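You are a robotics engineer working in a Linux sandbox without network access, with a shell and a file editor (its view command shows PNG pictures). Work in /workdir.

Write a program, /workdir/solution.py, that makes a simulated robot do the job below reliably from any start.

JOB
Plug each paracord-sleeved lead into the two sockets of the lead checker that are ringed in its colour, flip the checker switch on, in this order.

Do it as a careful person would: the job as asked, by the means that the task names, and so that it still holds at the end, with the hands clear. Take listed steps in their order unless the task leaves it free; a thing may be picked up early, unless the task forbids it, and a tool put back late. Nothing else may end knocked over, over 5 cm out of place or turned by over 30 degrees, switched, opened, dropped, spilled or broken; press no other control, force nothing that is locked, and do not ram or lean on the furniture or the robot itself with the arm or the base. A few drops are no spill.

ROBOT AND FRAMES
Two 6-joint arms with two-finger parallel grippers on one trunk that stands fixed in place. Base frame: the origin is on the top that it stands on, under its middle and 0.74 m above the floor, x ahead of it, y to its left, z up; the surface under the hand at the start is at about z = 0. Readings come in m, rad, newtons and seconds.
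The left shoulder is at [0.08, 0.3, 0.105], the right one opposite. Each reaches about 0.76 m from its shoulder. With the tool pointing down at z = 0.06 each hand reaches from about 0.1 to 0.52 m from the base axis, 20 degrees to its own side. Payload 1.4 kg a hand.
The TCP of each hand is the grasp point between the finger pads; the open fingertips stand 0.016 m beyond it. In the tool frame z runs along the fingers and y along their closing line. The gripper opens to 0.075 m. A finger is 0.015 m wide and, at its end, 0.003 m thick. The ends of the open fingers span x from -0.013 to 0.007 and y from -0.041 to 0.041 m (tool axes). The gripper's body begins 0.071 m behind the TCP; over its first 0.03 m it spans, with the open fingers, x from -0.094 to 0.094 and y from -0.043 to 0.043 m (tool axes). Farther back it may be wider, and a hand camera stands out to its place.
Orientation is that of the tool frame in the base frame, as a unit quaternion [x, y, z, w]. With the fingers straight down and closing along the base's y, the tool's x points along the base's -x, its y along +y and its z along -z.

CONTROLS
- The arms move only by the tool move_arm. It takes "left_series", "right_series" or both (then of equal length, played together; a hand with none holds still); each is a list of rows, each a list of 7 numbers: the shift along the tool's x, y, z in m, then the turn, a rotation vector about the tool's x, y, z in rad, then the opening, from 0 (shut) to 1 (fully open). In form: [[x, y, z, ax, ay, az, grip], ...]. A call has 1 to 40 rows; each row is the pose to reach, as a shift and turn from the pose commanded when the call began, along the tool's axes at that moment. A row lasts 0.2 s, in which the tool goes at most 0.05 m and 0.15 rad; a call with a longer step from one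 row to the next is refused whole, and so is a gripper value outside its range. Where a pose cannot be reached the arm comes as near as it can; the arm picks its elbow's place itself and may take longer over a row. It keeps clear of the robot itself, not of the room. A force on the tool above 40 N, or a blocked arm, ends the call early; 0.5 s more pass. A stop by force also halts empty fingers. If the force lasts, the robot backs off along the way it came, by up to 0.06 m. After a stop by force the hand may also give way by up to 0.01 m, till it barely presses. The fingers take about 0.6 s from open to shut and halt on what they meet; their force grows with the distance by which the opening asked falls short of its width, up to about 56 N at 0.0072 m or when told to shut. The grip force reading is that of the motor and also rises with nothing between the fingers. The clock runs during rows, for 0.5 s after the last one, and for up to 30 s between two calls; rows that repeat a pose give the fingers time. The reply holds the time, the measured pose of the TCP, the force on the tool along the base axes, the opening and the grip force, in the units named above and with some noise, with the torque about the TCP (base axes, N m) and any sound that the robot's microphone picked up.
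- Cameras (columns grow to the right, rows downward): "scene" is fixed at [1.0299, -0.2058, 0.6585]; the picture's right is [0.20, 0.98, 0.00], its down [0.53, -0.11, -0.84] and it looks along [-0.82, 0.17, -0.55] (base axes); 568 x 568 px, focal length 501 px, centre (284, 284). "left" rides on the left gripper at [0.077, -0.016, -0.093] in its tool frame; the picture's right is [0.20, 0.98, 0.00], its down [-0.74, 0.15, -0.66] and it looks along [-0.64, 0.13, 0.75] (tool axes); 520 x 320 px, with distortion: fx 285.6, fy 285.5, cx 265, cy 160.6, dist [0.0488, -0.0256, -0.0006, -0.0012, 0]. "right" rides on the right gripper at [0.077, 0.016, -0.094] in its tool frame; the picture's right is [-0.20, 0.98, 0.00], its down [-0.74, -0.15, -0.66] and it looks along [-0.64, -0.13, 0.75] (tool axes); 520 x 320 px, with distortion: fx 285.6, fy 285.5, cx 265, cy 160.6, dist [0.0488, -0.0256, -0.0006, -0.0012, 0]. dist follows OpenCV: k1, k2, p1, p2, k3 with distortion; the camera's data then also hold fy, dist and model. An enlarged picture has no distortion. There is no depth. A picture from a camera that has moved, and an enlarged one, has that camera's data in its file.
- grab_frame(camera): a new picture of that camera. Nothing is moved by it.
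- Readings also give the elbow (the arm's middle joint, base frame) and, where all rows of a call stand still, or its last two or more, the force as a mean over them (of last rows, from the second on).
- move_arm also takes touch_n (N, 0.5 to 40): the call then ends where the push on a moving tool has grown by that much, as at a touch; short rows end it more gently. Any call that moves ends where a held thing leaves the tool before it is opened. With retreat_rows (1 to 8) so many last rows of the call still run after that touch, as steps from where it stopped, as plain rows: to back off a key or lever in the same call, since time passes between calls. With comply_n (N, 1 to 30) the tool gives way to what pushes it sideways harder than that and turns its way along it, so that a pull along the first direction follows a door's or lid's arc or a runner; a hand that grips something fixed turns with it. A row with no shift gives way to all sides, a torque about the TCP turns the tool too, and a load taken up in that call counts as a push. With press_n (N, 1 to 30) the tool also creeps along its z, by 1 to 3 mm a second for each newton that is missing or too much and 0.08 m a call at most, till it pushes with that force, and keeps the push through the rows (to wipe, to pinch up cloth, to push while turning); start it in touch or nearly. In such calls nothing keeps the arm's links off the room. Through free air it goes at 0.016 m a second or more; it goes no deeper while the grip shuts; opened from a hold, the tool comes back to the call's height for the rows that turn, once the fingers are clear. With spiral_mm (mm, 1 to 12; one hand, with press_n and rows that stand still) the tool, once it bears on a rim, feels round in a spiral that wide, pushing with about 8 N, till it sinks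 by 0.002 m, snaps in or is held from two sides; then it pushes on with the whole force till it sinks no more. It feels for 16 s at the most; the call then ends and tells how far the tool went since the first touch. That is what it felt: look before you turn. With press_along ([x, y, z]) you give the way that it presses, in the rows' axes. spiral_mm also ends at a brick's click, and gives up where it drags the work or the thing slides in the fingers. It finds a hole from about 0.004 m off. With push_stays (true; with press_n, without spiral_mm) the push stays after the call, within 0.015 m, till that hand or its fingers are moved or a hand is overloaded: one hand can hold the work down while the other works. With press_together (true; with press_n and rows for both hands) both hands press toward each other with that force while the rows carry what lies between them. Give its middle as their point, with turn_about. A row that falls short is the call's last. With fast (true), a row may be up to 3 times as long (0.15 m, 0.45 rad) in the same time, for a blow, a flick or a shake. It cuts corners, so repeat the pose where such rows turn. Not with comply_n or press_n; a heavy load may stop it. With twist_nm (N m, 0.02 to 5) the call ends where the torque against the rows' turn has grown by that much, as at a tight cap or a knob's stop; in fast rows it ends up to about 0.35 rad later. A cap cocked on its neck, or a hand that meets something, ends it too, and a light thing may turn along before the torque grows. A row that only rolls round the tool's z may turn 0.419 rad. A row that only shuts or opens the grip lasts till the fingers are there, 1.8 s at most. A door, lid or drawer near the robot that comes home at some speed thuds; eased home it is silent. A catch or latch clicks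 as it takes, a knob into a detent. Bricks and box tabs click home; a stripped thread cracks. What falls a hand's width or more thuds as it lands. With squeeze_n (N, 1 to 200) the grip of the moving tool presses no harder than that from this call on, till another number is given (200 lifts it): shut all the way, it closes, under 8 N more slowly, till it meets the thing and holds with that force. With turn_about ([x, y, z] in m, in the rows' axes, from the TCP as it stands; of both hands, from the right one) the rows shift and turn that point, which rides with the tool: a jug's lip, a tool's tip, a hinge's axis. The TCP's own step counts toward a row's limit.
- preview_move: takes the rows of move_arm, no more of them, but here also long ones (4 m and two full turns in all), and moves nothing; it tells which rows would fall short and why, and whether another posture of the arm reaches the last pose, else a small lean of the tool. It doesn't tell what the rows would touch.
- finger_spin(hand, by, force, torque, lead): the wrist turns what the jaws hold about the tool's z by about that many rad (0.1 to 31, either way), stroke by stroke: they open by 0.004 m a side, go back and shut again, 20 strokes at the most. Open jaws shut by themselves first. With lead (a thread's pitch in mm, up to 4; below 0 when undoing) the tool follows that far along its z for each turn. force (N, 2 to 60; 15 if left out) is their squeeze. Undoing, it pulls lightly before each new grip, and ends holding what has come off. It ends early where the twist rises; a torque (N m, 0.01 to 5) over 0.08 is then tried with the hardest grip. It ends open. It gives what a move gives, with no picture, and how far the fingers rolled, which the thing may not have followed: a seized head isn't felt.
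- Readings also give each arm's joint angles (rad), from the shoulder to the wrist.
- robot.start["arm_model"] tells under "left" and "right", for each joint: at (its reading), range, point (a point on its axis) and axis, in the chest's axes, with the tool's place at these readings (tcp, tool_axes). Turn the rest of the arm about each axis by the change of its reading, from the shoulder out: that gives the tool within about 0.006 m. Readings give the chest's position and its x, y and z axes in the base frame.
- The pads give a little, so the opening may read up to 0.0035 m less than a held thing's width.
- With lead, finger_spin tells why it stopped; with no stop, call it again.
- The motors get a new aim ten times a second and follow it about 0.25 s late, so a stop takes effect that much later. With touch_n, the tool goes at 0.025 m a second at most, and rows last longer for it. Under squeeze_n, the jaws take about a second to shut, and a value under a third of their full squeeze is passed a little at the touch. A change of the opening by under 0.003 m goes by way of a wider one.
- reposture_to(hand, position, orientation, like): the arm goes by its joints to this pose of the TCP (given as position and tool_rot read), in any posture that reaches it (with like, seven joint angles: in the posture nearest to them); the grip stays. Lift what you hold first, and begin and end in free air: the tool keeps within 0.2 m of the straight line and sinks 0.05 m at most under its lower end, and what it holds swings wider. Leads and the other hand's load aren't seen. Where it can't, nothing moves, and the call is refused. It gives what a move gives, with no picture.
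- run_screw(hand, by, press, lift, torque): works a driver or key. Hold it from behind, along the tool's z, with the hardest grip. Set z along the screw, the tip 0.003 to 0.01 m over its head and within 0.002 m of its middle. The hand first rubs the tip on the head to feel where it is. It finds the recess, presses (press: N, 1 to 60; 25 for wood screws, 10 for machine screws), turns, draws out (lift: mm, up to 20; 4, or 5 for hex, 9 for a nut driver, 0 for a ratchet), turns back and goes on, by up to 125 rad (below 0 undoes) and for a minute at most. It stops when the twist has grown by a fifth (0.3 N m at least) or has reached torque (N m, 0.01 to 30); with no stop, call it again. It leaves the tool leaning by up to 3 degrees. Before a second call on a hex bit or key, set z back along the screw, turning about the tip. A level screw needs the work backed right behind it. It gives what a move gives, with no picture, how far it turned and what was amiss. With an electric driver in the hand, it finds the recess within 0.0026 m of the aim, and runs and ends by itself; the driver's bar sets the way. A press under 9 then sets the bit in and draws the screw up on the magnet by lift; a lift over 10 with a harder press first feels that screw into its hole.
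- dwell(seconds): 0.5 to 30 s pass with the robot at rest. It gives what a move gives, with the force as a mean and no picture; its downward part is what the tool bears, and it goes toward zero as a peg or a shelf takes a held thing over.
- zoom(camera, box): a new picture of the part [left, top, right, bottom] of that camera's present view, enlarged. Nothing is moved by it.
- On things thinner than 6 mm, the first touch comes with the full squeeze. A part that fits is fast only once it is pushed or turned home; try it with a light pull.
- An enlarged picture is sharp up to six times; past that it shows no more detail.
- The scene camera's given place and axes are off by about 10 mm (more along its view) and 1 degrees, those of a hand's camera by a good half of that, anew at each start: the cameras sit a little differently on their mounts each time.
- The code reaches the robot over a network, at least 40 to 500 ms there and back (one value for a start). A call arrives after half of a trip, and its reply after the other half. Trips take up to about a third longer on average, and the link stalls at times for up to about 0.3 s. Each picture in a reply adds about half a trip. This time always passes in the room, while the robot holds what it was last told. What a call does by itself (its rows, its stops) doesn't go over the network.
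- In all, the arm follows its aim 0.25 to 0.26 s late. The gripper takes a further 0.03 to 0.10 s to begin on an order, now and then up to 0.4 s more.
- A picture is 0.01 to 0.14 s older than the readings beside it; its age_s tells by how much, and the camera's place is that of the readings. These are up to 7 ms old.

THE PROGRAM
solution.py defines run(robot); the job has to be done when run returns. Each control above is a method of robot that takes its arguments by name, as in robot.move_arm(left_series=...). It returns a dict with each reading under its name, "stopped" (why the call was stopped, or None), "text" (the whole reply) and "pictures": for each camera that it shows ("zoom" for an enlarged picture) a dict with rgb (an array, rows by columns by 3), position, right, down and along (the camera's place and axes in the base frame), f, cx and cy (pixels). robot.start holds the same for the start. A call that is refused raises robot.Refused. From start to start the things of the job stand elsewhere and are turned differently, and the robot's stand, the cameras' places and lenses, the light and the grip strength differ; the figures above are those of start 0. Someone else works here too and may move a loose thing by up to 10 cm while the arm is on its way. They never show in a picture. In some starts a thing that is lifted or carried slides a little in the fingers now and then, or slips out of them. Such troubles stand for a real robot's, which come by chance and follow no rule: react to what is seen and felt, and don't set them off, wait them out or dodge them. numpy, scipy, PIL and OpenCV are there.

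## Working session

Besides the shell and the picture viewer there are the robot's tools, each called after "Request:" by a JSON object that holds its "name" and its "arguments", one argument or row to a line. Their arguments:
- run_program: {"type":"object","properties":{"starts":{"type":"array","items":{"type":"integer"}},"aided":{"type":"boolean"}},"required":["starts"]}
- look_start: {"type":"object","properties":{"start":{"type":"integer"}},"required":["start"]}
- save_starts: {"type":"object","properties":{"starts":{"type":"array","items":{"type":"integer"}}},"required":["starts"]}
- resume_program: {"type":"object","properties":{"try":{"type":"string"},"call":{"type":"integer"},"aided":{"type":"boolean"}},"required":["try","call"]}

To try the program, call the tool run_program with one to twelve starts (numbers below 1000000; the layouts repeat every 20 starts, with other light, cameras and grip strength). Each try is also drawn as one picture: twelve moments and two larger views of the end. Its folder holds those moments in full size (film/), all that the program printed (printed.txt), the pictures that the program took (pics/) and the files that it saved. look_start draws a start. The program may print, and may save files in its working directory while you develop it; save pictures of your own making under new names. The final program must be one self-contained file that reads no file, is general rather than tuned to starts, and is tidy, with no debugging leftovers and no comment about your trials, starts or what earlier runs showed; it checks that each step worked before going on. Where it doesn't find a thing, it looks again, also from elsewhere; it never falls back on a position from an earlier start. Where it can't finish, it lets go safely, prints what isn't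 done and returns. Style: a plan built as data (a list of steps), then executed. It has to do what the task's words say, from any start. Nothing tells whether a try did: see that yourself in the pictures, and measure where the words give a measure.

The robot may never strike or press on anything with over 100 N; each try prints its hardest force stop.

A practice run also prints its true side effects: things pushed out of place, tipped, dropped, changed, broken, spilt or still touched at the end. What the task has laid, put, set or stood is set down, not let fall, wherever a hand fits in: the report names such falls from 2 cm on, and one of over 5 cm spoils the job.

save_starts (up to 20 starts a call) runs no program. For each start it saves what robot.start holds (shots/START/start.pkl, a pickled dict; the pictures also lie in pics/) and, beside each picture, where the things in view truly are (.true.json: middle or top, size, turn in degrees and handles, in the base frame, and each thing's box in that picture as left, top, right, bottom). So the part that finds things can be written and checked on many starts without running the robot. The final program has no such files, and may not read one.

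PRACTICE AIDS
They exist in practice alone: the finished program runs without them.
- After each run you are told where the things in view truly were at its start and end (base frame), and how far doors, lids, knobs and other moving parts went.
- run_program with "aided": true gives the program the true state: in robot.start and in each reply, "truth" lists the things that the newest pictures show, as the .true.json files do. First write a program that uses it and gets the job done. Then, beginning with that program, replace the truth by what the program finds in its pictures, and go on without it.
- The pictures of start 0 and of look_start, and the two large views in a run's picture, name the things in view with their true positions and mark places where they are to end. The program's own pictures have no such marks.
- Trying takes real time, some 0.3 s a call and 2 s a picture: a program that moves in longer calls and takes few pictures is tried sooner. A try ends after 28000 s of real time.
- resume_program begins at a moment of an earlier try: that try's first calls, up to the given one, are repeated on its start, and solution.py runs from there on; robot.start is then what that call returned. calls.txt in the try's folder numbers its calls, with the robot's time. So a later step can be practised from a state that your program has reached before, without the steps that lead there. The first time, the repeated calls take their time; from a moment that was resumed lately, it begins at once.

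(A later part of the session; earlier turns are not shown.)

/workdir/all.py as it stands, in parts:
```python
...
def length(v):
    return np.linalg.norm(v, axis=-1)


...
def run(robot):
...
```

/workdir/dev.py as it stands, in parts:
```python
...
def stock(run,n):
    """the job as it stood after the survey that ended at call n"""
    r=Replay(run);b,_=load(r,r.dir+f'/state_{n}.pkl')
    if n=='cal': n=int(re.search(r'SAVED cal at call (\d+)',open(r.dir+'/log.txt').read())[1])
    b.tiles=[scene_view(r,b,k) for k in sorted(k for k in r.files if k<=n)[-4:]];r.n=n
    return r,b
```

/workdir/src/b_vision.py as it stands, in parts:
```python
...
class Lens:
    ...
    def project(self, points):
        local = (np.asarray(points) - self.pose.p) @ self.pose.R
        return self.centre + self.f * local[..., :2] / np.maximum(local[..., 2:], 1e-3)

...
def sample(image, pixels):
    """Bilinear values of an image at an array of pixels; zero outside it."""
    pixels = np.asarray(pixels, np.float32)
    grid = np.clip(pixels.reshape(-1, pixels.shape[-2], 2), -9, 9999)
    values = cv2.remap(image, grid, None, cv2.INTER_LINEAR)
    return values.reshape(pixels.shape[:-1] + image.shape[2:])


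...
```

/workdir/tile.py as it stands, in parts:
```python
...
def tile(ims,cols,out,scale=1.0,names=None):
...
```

Request:
{"name": "run_program", "arguments": {
  "starts": [42,62,25,29,30,32,34,35,120,141,163,187]
}}

```text
start 42: the program ran to its end; ended at 1361 s after 881 calls; force stops 0; side effects: none; picture: runs/013_start42/film.png
truly, at the start (base frame, m): yellow lead middle [0.371, 0.379, 0.006]; yellow plug middle [0.252, 0.322, 0.008], turned 108.0 degrees; teal lead middle [0.452, 0.383, 0.003]; teal plug middle [0.334, 0.412, 0.006], turned 66.0 degrees; teal plug middle [0.35, 0.453, 0.006], turned 66.0 degrees; red lead middle [0.413, -0.247, 0.003]; purple lead middle [0.403, 0.137, 0.003]; purple plug middle [0.459, 0.019, 0.008], turned -164.0 degrees; purple plug middle [0.417, 0.007, 0.008], turned -164.0 degrees; green lead middle [0.525, -0.053, 0.003]; green plug middle [0.435, -0.137, 0.006], turned 123.0 degrees; green plug middle [0.411, -0.1, 0.006], turned 123.0 degrees; checker switch middle [0.275, 0.087, 0.079], slid to 0.0 (shut 0.0, open 0.018); middle gear middle [0.315, 0.685, 0.011], turned 90.0 degrees; small gear middle [0.23, 0.668, 0.021], turned 90.0 degrees
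truly, at the end (base frame, m): yellow lead middle [0.389, 0.017, 0.025]; yellow plug middle [0.306, 0.133, 0.034], turned 89.0 degrees; yellow plug middle [0.306, -0.111, 0.034], turned 91.0 degrees; teal lead middle [0.399, 0.086, 0.035]; teal plug middle [0.314, -0.074, 0.034], turned 93.0 degrees; teal plug middle [0.314, 0.24, 0.034], turned 87.0 degrees; red lead middle [0.407, 0.083, 0.034]; red plug middle [0.305, 0.205, 0.034], turned 90.0 degrees; red plug middle [0.306, -0.039, 0.034], turned 90.0 degrees; purple lead middle [0.43, 0.047, 0.014]; purple plug middle [0.305, -0.003, 0.034], turned 90.0 degrees; purple plug middle [0.305, 0.097, 0.034], turned 90.0 degrees; green lead middle [0.407, 0.094, 0.031]; green plug middle [0.313, 0.169, 0.034], turned 90.0 degrees; green plug middle [0.314, 0.033, 0.034], turned 90.0 degrees; checker switch middle [0.275, 0.105, 0.079], slid to 0.018 (shut 0.0, open 0.018)
truly, parts that move: checker switch slides from 0 (shut) to 18 (open) mm: 0 at the start, 0 to 18 on the way, 18 at the end
All leads are plugged and the checker is on.

start 62: the program ran to its end; ended at 994 s after 679 calls; force stops 0; side effects: none; picture: runs/013_start62/film.png
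truly, at the start (base frame, m): yellow lead middle [0.371, 0.379, 0.006]; yellow plug middle [0.252, 0.322, 0.008], turned 108.0 degrees; yellow plug middle [0.242, 0.364, 0.008], turned 105.0 degrees; teal lead middle [0.452, 0.383, 0.003]; teal plug middle [0.334, 0.412, 0.006], turned 66.0 degrees; teal plug middle [0.35, 0.453, 0.006], turned 66.0 degrees; red lead middle [0.413, -0.247, 0.003]; red plug middle [0.315, -0.335, 0.008], turned 122.0 degrees; red plug middle [0.292, -0.298, 0.008], turned 122.0 degrees; purple lead middle [0.403, 0.137, 0.003]; purple plug middle [0.459, 0.019, 0.008], turned -164.0 degrees; purple plug middle [0.417, 0.007, 0.008], turned -164.0 degrees; green lead middle [0.525, -0.053, 0.003]; green plug middle [0.435, -0.137, 0.006], turned 123.0 degrees; green plug middle [0.411, -0.1, 0.006], turned 123.0 degrees; checker switch middle [0.275, 0.087, 0.079], slid to 0.0 (shut 0.0, open 0.018)
truly, at the end (base frame, m): yellow lead middle [0.386, 0.014, 0.027]; yellow plug middle [0.305, 0.133, 0.034], turned 89.0 degrees; yellow plug middle [0.305, -0.111, 0.034], turned 91.0 degrees; teal lead middle [0.382, 0.07, 0.027]; teal plug middle [0.313, -0.074, 0.034], turned 92.0 degrees; teal plug middle [0.313, 0.24, 0.034], turned -93.0 degrees; red lead middle [0.408, 0.078, 0.031]; red plug middle [0.305, 0.205, 0.034], turned 90.0 degrees; red plug middle [0.306, -0.039, 0.034], turned 90.0 degrees; purple lead middle [0.43, 0.046, 0.013]; purple plug middle [0.305, -0.003, 0.034], turned 90.0 degrees; purple plug middle [0.306, 0.097, 0.034], turned 90.0 degrees; green lead middle [0.419, 0.103, 0.017]; green plug middle [0.313, 0.169, 0.034], turned 88.0 degrees; green plug middle [0.313, 0.033, 0.034], turned 91.0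 degrees; checker switch middle [0.275, 0.105, 0.079], slid to 0.018 (shut 0.0, open 0.018)
truly, parts that move: checker switch slides from 0 (shut) to 18 (open) mm: 0 at the start, 0 to 18 on the way, 18 at the end
All leads are plugged and the checker is on.

start 25: the program ran to its end; ended at 973 s after 674 calls; force stops 0; side effects: none; picture: runs/013_start25/film.png
truly, at the start (base frame, m): yellow lead middle [0.315, 0.374, 0.007]; yellow plug middle [0.197, 0.321, 0.008], turned 105.0 degrees; yellow plug middle [0.186, 0.363, 0.008], turned 105.0 degrees; teal lead middle [0.434, 0.312, 0.003]; teal plug middle [0.32, 0.358, 0.006], turned 58.0 degrees; teal plug middle [0.343, 0.395, 0.006], turned 58.0 degrees; red lead middle [0.35, -0.335, 0.003]; red plug middle [0.242, -0.41, 0.008], turned 115.0 degrees; red plug middle [0.223, -0.37, 0.008], turned 115.0 degrees; purple lead middle [0.296, -0.034, 0.003]; purple plug middle [0.37, -0.135, 0.008], turned -143.0 degrees; purple plug middle [0.335, -0.161, 0.008], turned -143.0 degrees; green lead middle [0.366, -0.255, 0.003]; green plug middle [0.249, -0.296, 0.006], turned 99.0 degrees; green plug middle [0.242, -0.253, 0.006], turned 99.0 degrees; checker switch middle [0.225, 0.037, 0.079], slid to 0.0 (shut 0.0, open 0.018)
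truly, at the end (base frame, m): yellow lead middle [0.352, -0.036, 0.031]; yellow plug middle [0.255, 0.083, 0.034], turned 89.0 degrees; yellow plug middle [0.255, -0.161, 0.034], turned 91.0 degrees; teal lead middle [0.347, 0.034, 0.036]; teal plug middle [0.263, 0.19, 0.034], turned 88.0 degrees; teal plug middle [0.263, -0.124, 0.034], turned 92.0 degrees; red lead middle [0.348, 0.032, 0.045]; red plug middle [0.256, 0.155, 0.034], turned 89.0 degrees; red plug middle [0.255, -0.089, 0.034], turned 90.0 degrees; purple lead middle [0.353, 0.017, 0.022]; purple plug middle [0.256, -0.053, 0.034], turned 91.0 degrees; purple plug middle [0.256, 0.047, 0.034], turned 90.0 degrees; green lead middle [0.366, 0.038, 0.029]; green plug middle [0.263, 0.119, 0.034], turned 89.0 degrees; green plug middle [0.263, -0.017, 0.034], turned 90.0 degrees; checker switch middle [0.225, 0.055, 0.079], slid to 0.018 (shut 0.0, open 0.018)
truly, parts that move: checker switch slides from 0 (shut) to 18 (open) mm: 0 at the start, 0 to 18 on the way, 18 at the end
All leads are plugged and the checker is on.

start 29: the program ran to its end; ended at 821 s after 594 calls; force stops 0; side effects: none; picture: runs/013_start29/film.png
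truly, at the start (base frame, m): yellow lead middle [0.298, 0.257, 0.008]; yellow plug middle [0.17, 0.25, 0.008], turned 87.0 degrees; yellow plug middle [0.172, 0.294, 0.008], turned 87.0 degrees; teal lead middle [0.375, 0.299, 0.003]; teal plug middle [0.287, 0.213, 0.006], turned 124.0 degrees; teal plug middle [0.262, 0.249, 0.006], turned 124.0 degrees; red lead middle [0.453, -0.443, 0.003]; red plug middle [0.322, -0.446, 0.008], turned 82.0 degrees; red plug middle [0.328, -0.403, 0.008], turned 82.0 degrees; purple lead middle [0.435, 0.066, 0.003]; purple plug middle [0.382, -0.054, 0.008], turned 146.0 degrees; purple plug middle [0.346, -0.029, 0.008], turned 146.0 degrees; green lead middle [0.438, -0.345, 0.003]; green plug middle [0.316, -0.33, 0.006], turned 73.0 degrees; green plug middle [0.329, -0.288, 0.006], turned 73.0 degrees; checker switch middle [0.225, -0.013, 0.079], slid to 0.0 (shut 0.0, open 0.018)
truly, at the end (base frame, m): yellow lead middle [0.346, -0.089, 0.024]; yellow plug middle [0.255, 0.033, 0.034], turned 89.0 degrees; yellow plug middle [0.255, -0.211, 0.034], turned 91.0 degrees; teal lead middle [0.336, -0.018, 0.029]; teal plug middle [0.263, 0.14, 0.034], turned 88.0 degrees; teal plug middle [0.263, -0.174, 0.034], turned 92.0 degrees; red lead middle [0.354, -0.019, 0.029]; red plug middle [0.255, 0.105, 0.034], turned 90.0 degrees; red plug middle [0.255, -0.139, 0.034], turned 90.0 degrees; purple lead middle [0.381, -0.053, 0.014]; purple plug middle [0.255, -0.103, 0.034], turned 90.0 degrees; purple plug middle [0.255, -0.003, 0.034], turned 90.0 degrees; green lead middle [0.369, 0.003, 0.018]; green plug middle [0.263, 0.069, 0.034], turned 89.0 degrees; green plug middle [0.263, -0.067, 0.034], turned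 91.0 degrees; checker switch middle [0.225, 0.005, 0.079], slid to 0.018 (shut 0.0, open 0.018)
truly, parts that move: checker switch slides from 0 (shut) to 18 (open) mm: 0 at the start, 0 to 18 on the way, 18 at the end
All leads are plugged and the checker is on.

start 30: the program ran to its end; ended at 948 s after 580 calls; force stops 0; side effects: none; picture: runs/013_start30/film.png
truly, at the start (base frame, m): yellow lead middle [0.399, 0.292, 0.009]; yellow plug middle [0.286, 0.229, 0.008], turned 111.0 degrees; yellow plug middle [0.27, 0.271, 0.008], turned 111.0 degrees; teal lead middle [0.515, 0.28, 0.003]; teal plug middle [0.392, 0.292, 0.006], turned 74.0 degrees; teal plug middle [0.404, 0.334, 0.006], turned 74.0 degrees; red lead middle [0.424, -0.51, 0.003]; red plug middle [0.296, -0.48, 0.008], turned 67.0 degrees; red plug middle [0.313, -0.44, 0.008], turned 67.0 degrees; purple lead middle [0.362, -0.026, 0.003]; purple plug middle [0.388, -0.154, 0.008], turned -178.0 degrees; purple plug middle [0.344, -0.155, 0.008], turned -178.0 degrees; green lead middle [0.554, -0.31, 0.003]; green plug middle [0.432, -0.291, 0.006], turned 71.0 degrees; green plug middle [0.446, -0.249, 0.006], turned 71.0 degrees; checker switch middle [0.225, -0.013, 0.079], slid to 0.0 (shut 0.0, open 0.018)
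truly, at the end (base frame, m): yellow lead middle [0.345, -0.082, 0.032]; yellow plug middle [0.255, 0.033, 0.034], turned 90.0 degrees; yellow plug middle [0.255, -0.211, 0.034], turned 91.0 degrees; teal lead middle [0.338, -0.018, 0.029]; teal plug middle [0.263, 0.14, 0.034], turned 89.0 degrees; teal plug middle [0.263, -0.175, 0.034], turned 91.0 degrees; red lead middle [0.36, -0.026, 0.042]; red plug middle [0.255, 0.105, 0.034], turned 90.0 degrees; red plug middle [0.255, -0.139, 0.034], turned 90.0 degrees; purple lead middle [0.38, -0.051, 0.014]; purple plug middle [0.255, -0.103, 0.034], turned 90.0 degrees; purple plug middle [0.255, -0.003, 0.034], turned 90.0 degrees; green lead middle [0.369, 0.004, 0.017]; green plug middle [0.263, 0.069, 0.034], turned 89.0 degrees; green plug middle [0.264, -0.067, 0.034], turned 91.0 degrees; checker switch middle [0.225, 0.005, 0.079], slid to 0.018 (shut 0.0, open 0.018)
truly, parts that move: checker switch slides from 0 (shut) to 18 (open) mm: 0 at the start, 0 to 18 on the way, 18 at the end
All leads are plugged and the checker is on.

start 32: the program ran to its end; ended at 1153 s after 661 calls; force stops 0; side effects: none; picture: runs/013_start32/film.png
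truly, at the start (base frame, m): yellow lead middle [0.345, 0.313, 0.009]; yellow plug middle [0.231, 0.25, 0.008], turned 109.0 degrees; yellow plug middle [0.217, 0.292, 0.008], turned 109.0 degrees; teal lead middle [0.455, 0.282, 0.003]; teal plug middle [0.332, 0.296, 0.006], turned 73.0 degrees; teal plug middle [0.345, 0.338, 0.006], turned 73.0 degrees; red lead middle [0.285, -0.368, 0.003]; red plug middle [0.155, -0.347, 0.008], turned 71.0 degrees; red plug middle [0.17, -0.305, 0.008], turned 71.0 degrees; purple lead middle [0.303, 0.102, 0.003]; purple plug middle [0.38, -0.001, 0.008], turned -149.0 degrees; purple plug middle [0.342, -0.024, 0.008], turned -149.0 degrees; green lead middle [0.4, -0.33, 0.003]; green plug middle [0.286, -0.283, 0.006], turned 57.0 degrees; green plug middle [0.31, -0.246, 0.006], turned 57.0 degrees; checker switch middle [0.225, -0.013, 0.079], slid to 0.0 (shut 0.0, open 0.018)
truly, at the end (base frame, m): yellow lead middle [0.352, -0.098, 0.024]; yellow plug middle [0.255, 0.033, 0.034], turned 89.0 degrees; yellow plug middle [0.256, -0.211, 0.034], turned -89.0 degrees; teal lead middle [0.34, -0.017, 0.032]; teal plug middle [0.263, 0.141, 0.034], turned 89.0 degrees; teal plug middle [0.263, -0.175, 0.034], turned 91.0 degrees; red lead middle [0.348, -0.019, 0.026]; red plug middle [0.255, 0.105, 0.034], turned 89.0 degrees; red plug middle [0.255, -0.139, 0.034], turned 91.0 degrees; purple lead middle [0.38, -0.059, 0.013]; purple plug middle [0.255, -0.103, 0.034], turned 90.0 degrees; purple plug middle [0.255, -0.003, 0.034], turned 90.0 degrees; green lead middle [0.369, 0.003, 0.018]; green plug middle [0.263, 0.069, 0.034], turned 89.0 degrees; green plug middle [0.263, -0.067, 0.034], turned 91.0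 degrees; checker switch middle [0.225, 0.005, 0.079], slid to 0.018 (shut 0.0, open 0.018)
truly, parts that move: checker switch slides from 0 (shut) to 18 (open) mm: 0 at the start, 0 to 18 on the way, 18 at the end
All leads are plugged and the checker is on.

start 34: the program ran to its end; ended at 791 s after 579 calls; force stops 0; side effects: none; picture: runs/013_start34/film.png
truly, at the start (base frame, m): yellow lead middle [0.31, 0.231, 0.003]; yellow plug middle [0.18, 0.238, 0.008], turned 77.0 degrees; yellow plug middle [0.19, 0.281, 0.008], turned 77.0 degrees; teal lead middle [0.521, 0.268, 0.003]; teal plug middle [0.4, 0.245, 0.006], turned 90.0 degrees; teal plug middle [0.4, 0.289, 0.006], turned 91.0 degrees; red lead middle [0.51, -0.39, 0.003]; red plug middle [0.389, -0.442, 0.008], turned 104.0 degrees; red plug middle [0.379, -0.399, 0.008], turned 104.0 degrees; purple lead middle [0.377, 0.069, 0.003]; purple plug middle [0.401, -0.06, 0.008], turned -179.0 degrees; purple plug middle [0.357, -0.06, 0.008], turned -179.0 degrees; green lead middle [0.421, -0.245, 0.003]; green plug middle [0.334, -0.333, 0.006], turned 125.0 degrees; green plug middle [0.309, -0.296, 0.006], turned 125.0 degrees; checker switch middle [0.225, -0.013, 0.079], slid to 0.0 (shut 0.0, open 0.018)
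truly, at the end (base frame, m): yellow lead middle [0.347, -0.089, 0.028]; yellow plug middle [0.255, 0.033, 0.034], turned 89.0 degrees; yellow plug middle [0.255, -0.211, 0.034], turned 91.0 degrees; teal lead middle [0.337, -0.018, 0.028]; teal plug middle [0.263, 0.14, 0.034], turned 88.0 degrees; teal plug middle [0.263, -0.175, 0.034], turned 91.0 degrees; red lead middle [0.353, -0.018, 0.033]; red plug middle [0.255, 0.105, 0.034], turned 90.0 degrees; red plug middle [0.255, -0.139, 0.034], turned 90.0 degrees; purple lead middle [0.38, -0.054, 0.014]; purple plug middle [0.255, -0.103, 0.034], turned 90.0 degrees; purple plug middle [0.255, -0.003, 0.034], turned 90.0 degrees; green lead middle [0.369, 0.003, 0.018]; green plug middle [0.263, 0.069, 0.034], turned 89.0 degrees; green plug middle [0.263, -0.067, 0.034], turned 91.0 degrees; checker switch middle [0.225, 0.005, 0.079], slid to 0.018 (shut 0.0, open 0.018)
truly, parts that move: checker switch slides from 0 (shut) to 18 (open) mm: 0 at the start, 0 to 18 on the way, 18 at the end
All leads are plugged and the checker is on.

start 35: the program ran to its end; ended at 1020 s after 665 calls; force stops 0; side effects: none; picture: runs/013_start35/film.png
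truly, at the start (base frame, m): yellow lead middle [0.491, 0.27, 0.003]; yellow plug middle [0.368, 0.224, 0.008], turned 102.0 degrees; yellow plug middle [0.36, 0.268, 0.008], turned 100.0 degrees; teal lead middle [0.539, 0.484, 0.003]; teal plug middle [0.455, 0.394, 0.006], turned 127.0 degrees; teal plug middle [0.429, 0.43, 0.006], turned 127.0 degrees; red lead middle [0.351, -0.32, 0.003]; red plug middle [0.233, -0.377, 0.008], turned 106.0 degrees; red plug middle [0.221, -0.334, 0.008], turned 106.0 degrees; purple lead middle [0.498, 0.155, 0.003]; purple plug middle [0.533, 0.029, 0.008], turned -174.0 degrees; purple plug middle [0.489, 0.025, 0.008], turned -174.0 degrees; green lead middle [0.491, -0.181, 0.003]; green plug middle [0.368, -0.171, 0.006], turned 75.0 degrees; green plug middle [0.379, -0.128, 0.006], turned 75.0 degrees; checker switch middle [0.275, 0.087, 0.079], slid to 0.0 (shut 0.0, open 0.018)
truly, at the end (base frame, m): yellow lead middle [0.398, 0.012, 0.026]; yellow plug middle [0.305, 0.133, 0.034], turned 89.0 degrees; yellow plug middle [0.306, -0.111, 0.034], turned 91.0 degrees; teal lead middle [0.387, 0.082, 0.028]; teal plug middle [0.313, 0.24, 0.034], turned 88.0 degrees; teal plug middle [0.313, -0.075, 0.034], turned 91.0 degrees; red lead middle [0.4, 0.082, 0.03]; red plug middle [0.305, 0.205, 0.034], turned 90.0 degrees; red plug middle [0.306, -0.039, 0.034], turned 90.0 degrees; purple lead middle [0.431, 0.046, 0.013]; purple plug middle [0.306, -0.003, 0.034], turned 90.0 degrees; purple plug middle [0.305, 0.097, 0.034], turned 90.0 degrees; green lead middle [0.419, 0.103, 0.017]; green plug middle [0.313, 0.169, 0.034], turned 89.0 degrees; green plug middle [0.313, 0.033, 0.034], turned 91.0 degrees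; checker switch middle [0.275, 0.105, 0.079], slid to 0.018 (shut 0.0, open 0.018)
truly, parts that move: checker switch slides from 0 (shut) to 18 (open) mm: 0 at the start, 0 to 18 on the way, 18 at the end
All leads are plugged and the checker is on.

start 120: the program ran to its end; ended at 1308 s after 750 calls; force stops 0; side effects: none; picture: runs/013_start120/film.png
truly, at the start (base frame, m): yellow lead middle [0.479, 0.184, 0.003]; yellow plug middle [0.356, 0.229, 0.008], turned 60.0 degrees; yellow plug middle [0.378, 0.267, 0.008], turned 60.0 degrees; teal lead middle [0.39, 0.31, 0.003]; teal plug middle [0.279, 0.257, 0.006], turned 106.0 degrees; teal plug middle [0.267, 0.299, 0.006], turned 106.0 degrees; red lead middle [0.339, -0.386, 0.003]; purple lead middle [0.496, -0.055, 0.003]; purple plug middle [0.52, -0.184, 0.008], turned -180.0 degrees; purple plug middle [0.476, -0.184, 0.008], turned -180.0 degrees; green lead middle [0.447, -0.231, 0.003]; green plug middle [0.323, -0.229, 0.006], turned 79.0 degrees; green plug middle [0.332, -0.186, 0.006], turned 79.0 degrees; checker switch middle [0.225, -0.013, 0.079], slid to 0.0 (shut 0.0, open 0.018)
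truly, at the end (base frame, m): yellow lead middle [0.346, -0.09, 0.021]; yellow plug middle [0.255, 0.033, 0.034], turned 89.0 degrees; yellow plug middle [0.255, -0.211, 0.034], turned 91.0 degrees; teal lead middle [0.336, -0.017, 0.033]; teal plug middle [0.263, 0.14, 0.034], turned 89.0 degrees; teal plug middle [0.263, -0.174, 0.034], turned 92.0 degrees; red lead middle [0.349, -0.018, 0.026]; red plug middle [0.255, 0.105, 0.034], turned 90.0 degrees; red plug middle [0.255, -0.139, 0.034], turned 90.0 degrees; purple lead middle [0.378, -0.038, 0.017]; purple plug middle [0.255, -0.103, 0.034], turned 90.0 degrees; purple plug middle [0.255, -0.003, 0.034], turned 90.0 degrees; green lead middle [0.366, 0.004, 0.014]; green plug middle [0.263, 0.068, 0.034], turned 89.0 degrees; green plug middle [0.263, -0.067, 0.034], turned 91.0 degrees; checker switch middle [0.225, 0.005, 0.079], slid to 0.018 (shut 0.0, open 0.018)
truly, parts that move: checker switch slides from 0 (shut) to 18 (open) mm: 0 at the start, 0 to 18 on the way, 18 at the end
All leads are plugged and the checker is on.

start 141: the program ran to its end; ended at 839 s after 587 calls; force stops 0; side effects: none; picture: runs/013_start141/film.png
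truly, at the start (base frame, m): yellow lead middle [0.504, 0.265, 0.003]; yellow plug middle [0.406, 0.179, 0.008], turned 121.0 degrees; yellow plug middle [0.383, 0.216, 0.008], turned 121.0 degrees; teal lead middle [0.373, 0.263, 0.003]; teal plug middle [0.251, 0.233, 0.006], turned 75.0 degrees; teal plug middle [0.262, 0.276, 0.006], turned 75.0 degrees; red lead middle [0.289, -0.427, 0.003]; red plug middle [0.168, -0.374, 0.008], turned 57.0 degrees; red plug middle [0.193, -0.338, 0.008], turned 57.0 degrees; purple lead middle [0.457, 0.125, 0.003]; purple plug middle [0.467, -0.002, 0.008], turned -178.0 degrees; purple plug middle [0.423, -0.004, 0.008], turned -178.0 degrees; green lead middle [0.535, -0.257, 0.003]; green plug middle [0.42, -0.301, 0.006], turned 101.0 degrees; green plug middle [0.412, -0.258, 0.006], turned 101.0 degrees; checker switch middle [0.225, -0.013, 0.079], slid to 0.0 (shut 0.0, open 0.018)
truly, at the end (base frame, m): yellow lead middle [0.347, -0.089, 0.025]; yellow plug middle [0.255, 0.033, 0.034], turned 89.0 degrees; yellow plug middle [0.256, -0.211, 0.034], turned 91.0 degrees; teal lead middle [0.334, -0.017, 0.031]; teal plug middle [0.263, 0.14, 0.034], turned 88.0 degrees; teal plug middle [0.263, -0.175, 0.034], turned 91.0 degrees; red lead middle [0.351, -0.018, 0.031]; red plug middle [0.255, 0.105, 0.034], turned 90.0 degrees; red plug middle [0.255, -0.139, 0.034], turned 90.0 degrees; purple lead middle [0.38, -0.062, 0.014]; purple plug middle [0.255, -0.103, 0.034], turned 90.0 degrees; purple plug middle [0.255, -0.003, 0.034], turned 90.0 degrees; green lead middle [0.369, 0.003, 0.018]; green plug middle [0.263, 0.069, 0.034], turned 89.0 degrees; green plug middle [0.263, -0.067, 0.034], turned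 91.0 degrees; checker switch middle [0.225, 0.005, 0.079], slid to 0.018 (shut 0.0, open 0.018)
truly, parts that move: checker switch slides from 0 (shut) to 18 (open) mm: 0 at the start, 0 to 18 on the way, 18 at the end
All leads are plugged and the checker is on.

start 163: the program ran to its end; ended at 1601 s after 835 calls; force stops 0; side effects: none; picture: runs/013_start163/film.png
truly, at the start (base frame, m): yellow lead middle [0.487, 0.047, 0.007]; yellow plug middle [0.363, 0.087, 0.007], turned 64.0 degrees; yellow plug middle [0.383, 0.127, 0.008], turned 61.0 degrees; teal lead middle [0.403, 0.242, 0.003]; teal plug middle [0.287, 0.202, 0.006], turned 99.0 degrees; teal plug middle [0.28, 0.246, 0.006], turned 99.0 degrees; red lead middle [0.439, -0.429, 0.005]; red plug middle [0.305, -0.44, 0.008], turned 85.0 degrees; red plug middle [0.317, -0.41, 0.008], turned 97.0 degrees; purple lead middle [0.504, 0.032, 0.005]; purple plug middle [0.502, -0.099, 0.007], turned 171.0 degrees; purple plug middle [0.46, -0.09, 0.007], turned 166.0 degrees; green lead middle [0.391, -0.362, 0.005]; green plug middle [0.279, -0.32, 0.006], turned 57.0 degrees; green plug middle [0.294, -0.283, 0.006], turned 60.0 degrees; checker switch middle [0.225, -0.013, 0.079], slid to 0.0 (shut 0.0, open 0.018)
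truly, at the end (base frame, m): yellow lead middle [0.373, -0.015, 0.016]; yellow plug middle [0.306, 0.085, 0.008], turned 26.0 degrees; yellow plug middle [0.256, 0.033, 0.034], turned 89.0 degrees; teal lead middle [0.403, 0.242, 0.003]; teal plug middle [0.287, 0.202, 0.006], turned 99.0 degrees; teal plug middle [0.28, 0.246, 0.006], turned 99.0 degrees; red lead middle [0.354, -0.01, 0.033]; red plug middle [0.255, 0.105, 0.034], turned 89.0 degrees; red plug middle [0.255, -0.139, 0.034], turned 91.0 degrees; purple lead middle [0.378, -0.07, 0.015]; purple plug middle [0.255, -0.103, 0.034], turned 90.0 degrees; purple plug middle [0.255, -0.003, 0.034], turned 90.0 degrees; green lead middle [0.361, 0.003, 0.02]; green plug middle [0.264, 0.069, 0.033], turned 90.0 degrees; green plug middle [0.263, -0.067, 0.034], turned 90.0 degrees; checker switch middle [0.225, -0.013, 0.079], slid to 0.0 (shut 0.0, open 0.018)
truly, parts that move: checker switch slides from 0 (shut) to 18 (open) mm: 0 at the start, 0 to 0 on the way, 0 at the end
Could not plug lead 4 of 5: the yellow plug is not to be seen where it was.
Not done: plug lead 4 of 5; plug lead 5 of 5; switch the checker on.
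Leads not plugged: yellow, teal

start 187: the program ran to its end; ended at 835 s after 601 calls; force stops 0; side effects: none; picture: runs/013_start187/film.png
truly, at the start (base frame, m): yellow lead middle [0.482, 0.318, 0.004]; yellow plug middle [0.359, 0.276, 0.008], turned 100.0 degrees; yellow plug middle [0.352, 0.319, 0.008], turned 99.0 degrees; teal lead middle [0.368, 0.271, 0.003]; teal plug middle [0.245, 0.274, 0.006], turned 78.0 degrees; red lead middle [0.538, -0.35, 0.003]; red plug middle [0.411, -0.383, 0.008], turned 95.0 degrees; red plug middle [0.407, -0.339, 0.008], turned 95.0 degrees; purple lead middle [0.404, 0.119, 0.003]; purple plug middle [0.478, 0.011, 0.008], turned -155.0 degrees; purple plug middle [0.439, -0.007, 0.008], turned -155.0 degrees; green lead middle [0.513, -0.238, 0.003]; green plug middle [0.397, -0.196, 0.006], turned 60.0 degrees; green plug middle [0.419, -0.158, 0.006], turned 60.0 degrees; checker switch middle [0.225, 0.037, 0.079], slid to 0.0 (shut 0.0, open 0.018); middle gear middle [0.265, 0.635, 0.011], turned 90.0 degrees
truly, at the end (base frame, m): yellow lead middle [0.33, -0.044, 0.026]; yellow plug middle [0.255, -0.161, 0.034], turned 90.0 degrees; yellow plug middle [0.255, 0.083, 0.034], turned 89.0 degrees; teal lead middle [0.336, 0.033, 0.03]; teal plug middle [0.263, 0.19, 0.034], turned 88.0 degrees; teal plug middle [0.263, -0.125, 0.034], turned 91.0 degrees; red lead middle [0.353, 0.031, 0.03]; red plug middle [0.255, 0.155, 0.034], turned 90.0 degrees; red plug middle [0.255, -0.089, 0.034], turned 90.0 degrees; purple lead middle [0.38, -0.001, 0.013]; purple plug middle [0.255, -0.053, 0.034], turned 90.0 degrees; purple plug middle [0.255, 0.047, 0.034], turned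 90.0 degrees; green lead middle [0.369, 0.052, 0.019]; green plug middle [0.263, 0.119, 0.034], turned 89.0 degrees; green plug middle [0.263, -0.017, 0.034], turned 91.0 degrees; checker switch middle [0.225, 0.055, 0.079], slid to 0.018 (shut 0.0, open 0.018)
truly, parts that move: checker switch slides from 0 (shut) to 18 (open) mm: 0 at the start, 0 to 18 on the way, 18 at the end
All leads are plugged and the checker is on.
```

```bash
cd /workdir && cp -r src old/src7 && python3 lg.py '013_*'
```

```text
013_start120: |Rg4 x1 |Rg7 x1 |Ly6 x1 |Ly0 x1 |Rp5 !277 approach: another lead hangs over purple plug; |none 301:drag |Lp3 !313 approach: another lead hangs over purple plug; |Rp5 x1 |Lp3 !368 approach: another lead hangs over purple plug; |none 390:drag |Lp3 !408 deliver: purple plug needs another grip; 420:put_down |Lp3 !438 deliver: purple plug needs another grip; 449:put_down |Lp3 !467 deliver: purple plug needs another grip; 479:put_down |Lp3 x1 |Lt9 x1 |Lt1 x1 |Rr2 x1 |Rr8 x1 { [741] {'heard': 'click'} } 742:push_switch real 1763
013_start141: |Rp5 x1 |Rp3 x1 |Rg4 x1 |Rg7 x1 |Ly6 x1 |Ly0 x1 |Lt9 x1 |Lt1 x1 |Rr2 x1 |Rr8 x1 { [578] {'heard': 'click'} } 579:push_switch real 1202
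013_start163: |Rp5 x1 |Rp3 x1 |Rg4 x1 |Rg7 x1 |Rr2 x2 |Rr8 x1 |Ly6 !381 approach: another lead hangs over yellow plug; |Ry6 x1 |Ry0 !441 approach: another lead hangs over yellow plug; |none !454 drag: right fingers came down on something; |Ry0 !467 approach: another lead hangs over yellow plug; |none !486 drag: right hand's load snagged; |Ly0 !518 approach: left hand cannot get over yellow plug; |Ry0 !532 pick: right fingers came down on something; |Ly0 !548 pick: left fingers came down on something; |Ry0 !564 pick: right fingers came down on something; |Ly0 !580 pick: left fingers came down on something; |none !600 drag: right hand's load snagged; |Ly0 !621 spot_plug: yellow plug is not to be seen where it was; |Ly0 !643 spot_plug: yellow plug is not to be seen where it was; |none !652 choose_drag: neither a yellow plug nor its cord lies where a hand can take it; |Ly0 !669 spot_plug: yellow plug is not to be seen where it was; |Ly0 !696 spot_plug: yellow plug is not to be seen where it was; |none !705 choose_drag: neither a yellow plug nor its cord lies where a hand can take it; |Ly0 !727 approach: left hand cannot get over yellow plug; |Ly0 !754 approach: left hand cannot get over yellow plug; |none !763 choose_drag: neither a yellow plug nor its cord lies where a hand can take it; |Ly0 !779 spot_plug: yellow plug is not to be seen where it was; |Ly0 !805 approach: left hand cannot get over yellow plug; |Ly0 !826 spot_plug: yellow plug is not to be seen where it was; real 1957
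013_start187: |Rp5 x2 |Rp3 x2 |Rg4 x1 |Rg7 x1 |Ly6 !277 approach: another lead hangs over yellow plug; |Ly6 x1 |Ly0 x1 |Lt9 x1 |Lt1 x1 |Rr2 x1 |Rr8 x1 { [592] {'heard': 'click'} } 593:push_switch real 1278
013_start25: |Rp3 x1 |Rp5 x1 |Rg4 x1 |Rg7 x1 |Ly6 x1 |Ly0 !324 approach: another lead hangs over yellow plug; |none 345:drag |Ly0 x1 |Rr2 x1 |Rr8 x1 |Lt9 !520 pick: left fingers came down on something; |Lt9 !536 pick: left fingers came down on something; |none 559:drag |Lt9 x1 |Lt1 x1 { [665] {'heard': 'click'} } 666:push_switch real 1384
013_start29: |Lp5 x1 |Lp3 x1 |Rg4 x1 |Rg7 x1 |Ly6 x1 |Ly0 x1 |Lt9 x1 |Lt1 x1 |Rr2 x1 |Rr8 x1 { [585] {'heard': 'click'} } 586:push_switch real 1197
013_start30: |Rp5 x1 |Rp3 x1 |Rg4 x1 |Rg7 x1 |Ly6 x1 |Ly0 x1 |Lt9 x1 |Lt1 x1 |Rr2 x1 |Rr8 x1 { [571] {'heard': 'click'} } 572:push_switch real 1311
013_start32: |Rp5 x1 |Lp3 x1 |Rg4 x1 |Rg7 x1 |Rr2 x1 |Rr8 x1 |Ly6 x1 |Ly0 !474 seat: yellow plug did not snap home; 492:put_down |Ly0 x1 |Lt9 x1 |Lt1 x1 { [652] {'heard': 'click'} } 653:push_switch real 1523
013_start34: |Rp5 x1 |Rp3 x1 |Rg4 x1 |Rg7 x1 |Ly6 x1 |Ly0 x1 |Lt9 x1 |Lt1 x1 |Rr2 x1 |Rr8 x1 { [570] {'heard': 'click'} } 571:push_switch real 1171
013_start35: |Lp5 !85 deliver: purple plug needs another grip; 96:put_down |Rp5 !114 deliver: purple plug needs another grip; 122:put_down |Lp5 x1 |Lp3 !191 deliver: purple plug needs another grip; 201:put_down |Rp3 x1 |Rg4 x1 |Rg7 x1 |Ly6 x1 |Ly0 x1 |Lt9 x1 |Lt1 x2 |Rr2 x1 |Rr8 x1 { [656] {'heard': 'click'} } 657:push_switch real 1421
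013_start42: |Rp5 x1 |Lp3 x1 |Rg4 x1 |Rg7 x1 |Ly6 x1 |Ly0 x1 |Lt1 !372 approach: another lead hangs over teal plug; |Lt9 x1 |Lt1 !428 approach: another lead hangs over teal plug; |none !446 drag: left hand's load snagged; |Lt1 !461 approach: another lead hangs over teal plug; |none !480 drag: left hand's load snagged; |Lt1 !504 pick: left fingers came down on something; |Rt1 !522 pick: right fingers came down on something; |Lt1 !539 pick: left fingers came down on something; |none !554 drag: fingers did not close on teal cord alone; |none 579:drag |Lt1 !603 approach: left hand cannot get over teal plug; |Rt1 !627 approach: right hand cannot get over teal plug; |Lt1 !653 pick: fingers took more than teal plug, or took it askew; |Rt1 !669 pick: teal plug is not between fingers; |none 696:drag |Lt1 x5 |Rr2 x1 |Rr8 x1 { [872] {'heard': 'click'} } 873:push_switch real 2032
013_start62: |Rp5 x1 |Lp3 x1 |Rg4 x1 |Rg7 x1 |Ly6 x1 |Ly0 x1 |Lt9 !413 insert: teal plug did not find its socket; 423:put_down |Rt9 !443 deliver: teal plug needs another grip; 455:put_down |Lt1 x1 |Rt9 x1 |Rr2 x1 |Rr8 x1 { [670] {'heard': 'click'} } 671:push_switch real 1651
```

View /workdir/runs/013_start163/film.png

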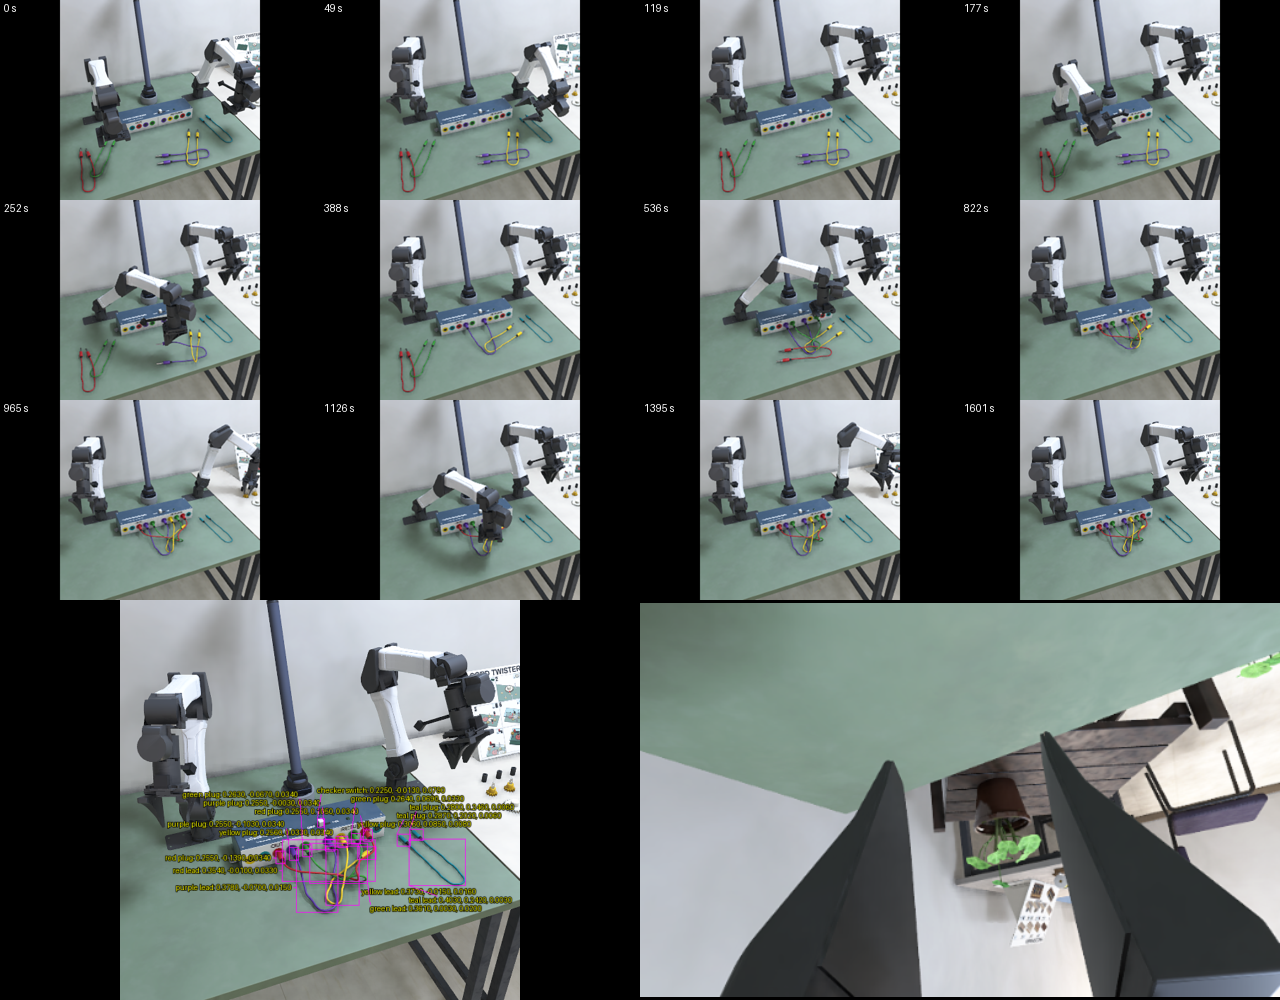

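```bash
cd /workdir && cat > top.py <<'E'
import sys;from dev import *
# top.py run cols scale stocks... : top-down mosaics of the surveys
def top(b,z=0.005,res=0.0012):
    xs=np.arange(-0.1,0.44,res);ys=np.arange(-0.52,0.52,res)
    P=np.stack([*np.meshgrid(xs,ys,indexing='ij'),np.full((len(xs),len(ys)),z)],-1);best=np.full(P.shape[:2],1e9);im=np.zeros(P.shape[:2]+(3,),np.uint8)
    for v in b.tiles:
        px=v.project(P);d=np.abs(px-v.size/2).max(-1)+1e-3*length(px-v.size/2);m=d<best;best[m]=d[m];im[m]=sample(bgr(v),px)[m]
    return im
if __name__=='__main__':
    fs=[];ns=[]
    for a in sys.argv[3:]:
        if ':' in a: run,a=a.split(':')
        have=sorted(int(f.split('_')[-1][:-4]) for f in glob.glob(f'runs/{run}/state_[0-9]*.pkl'))
        for n in (['cal'] if a=='cal' else [n for n in have if int(a.split('-')[0])<=n<=int(a.split('-')[-1])]):
            r,b=stock(run,n);f=f'v/top{len(fs)}.png';cv2.imwrite(f,top(b));fs.append(f);ns.append(f'{run[4:]} {n}')
    tile(fs,int(sys.argv[1]),'v/a.jpg',float(sys.argv[2]),ns)
E
python3 top.py 3 0.55 013_start163:cal 70-440
```

```text
(no output)
```

View /workdir/v/a.jpg

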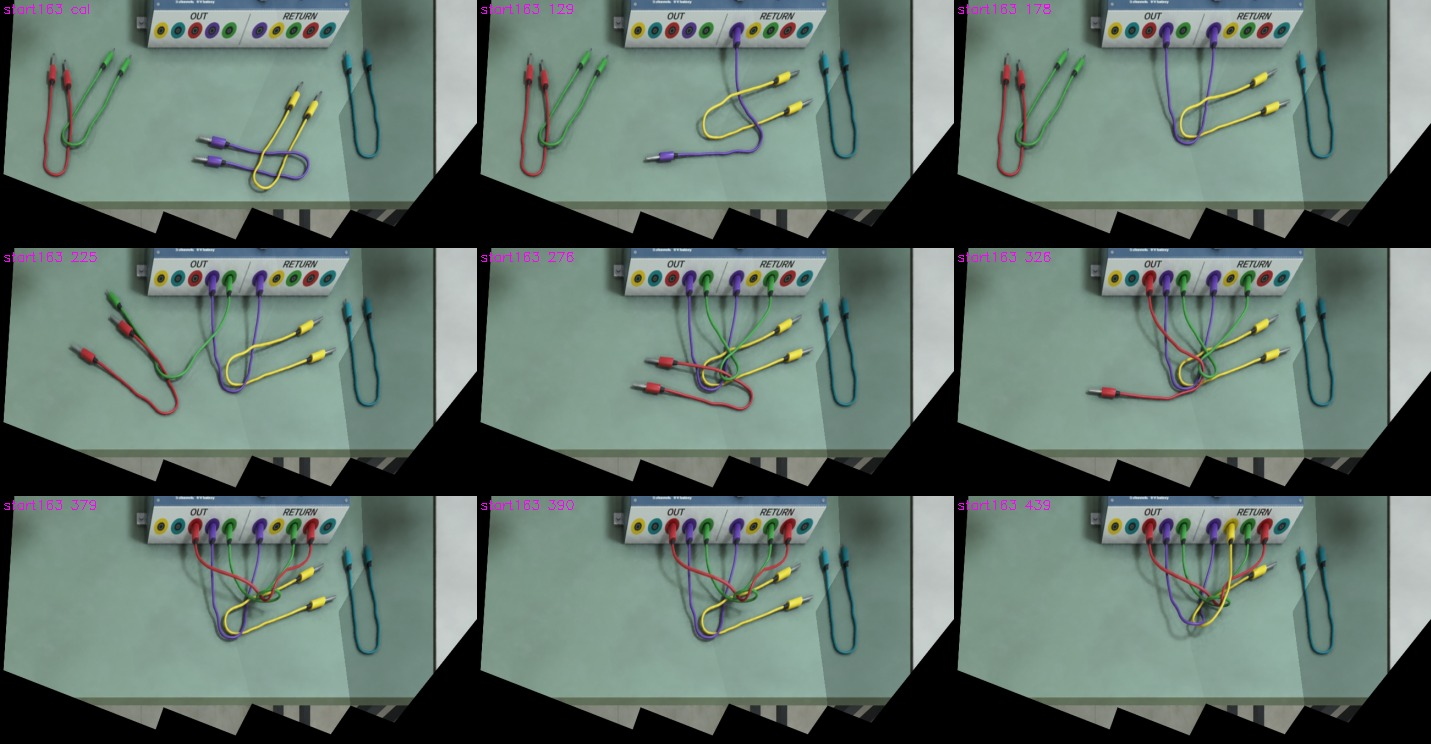

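```bash
cd /workdir && python3 top.py 3 0.55 013_start120:cal 160-180 260-530
```

```text
(no output)
```

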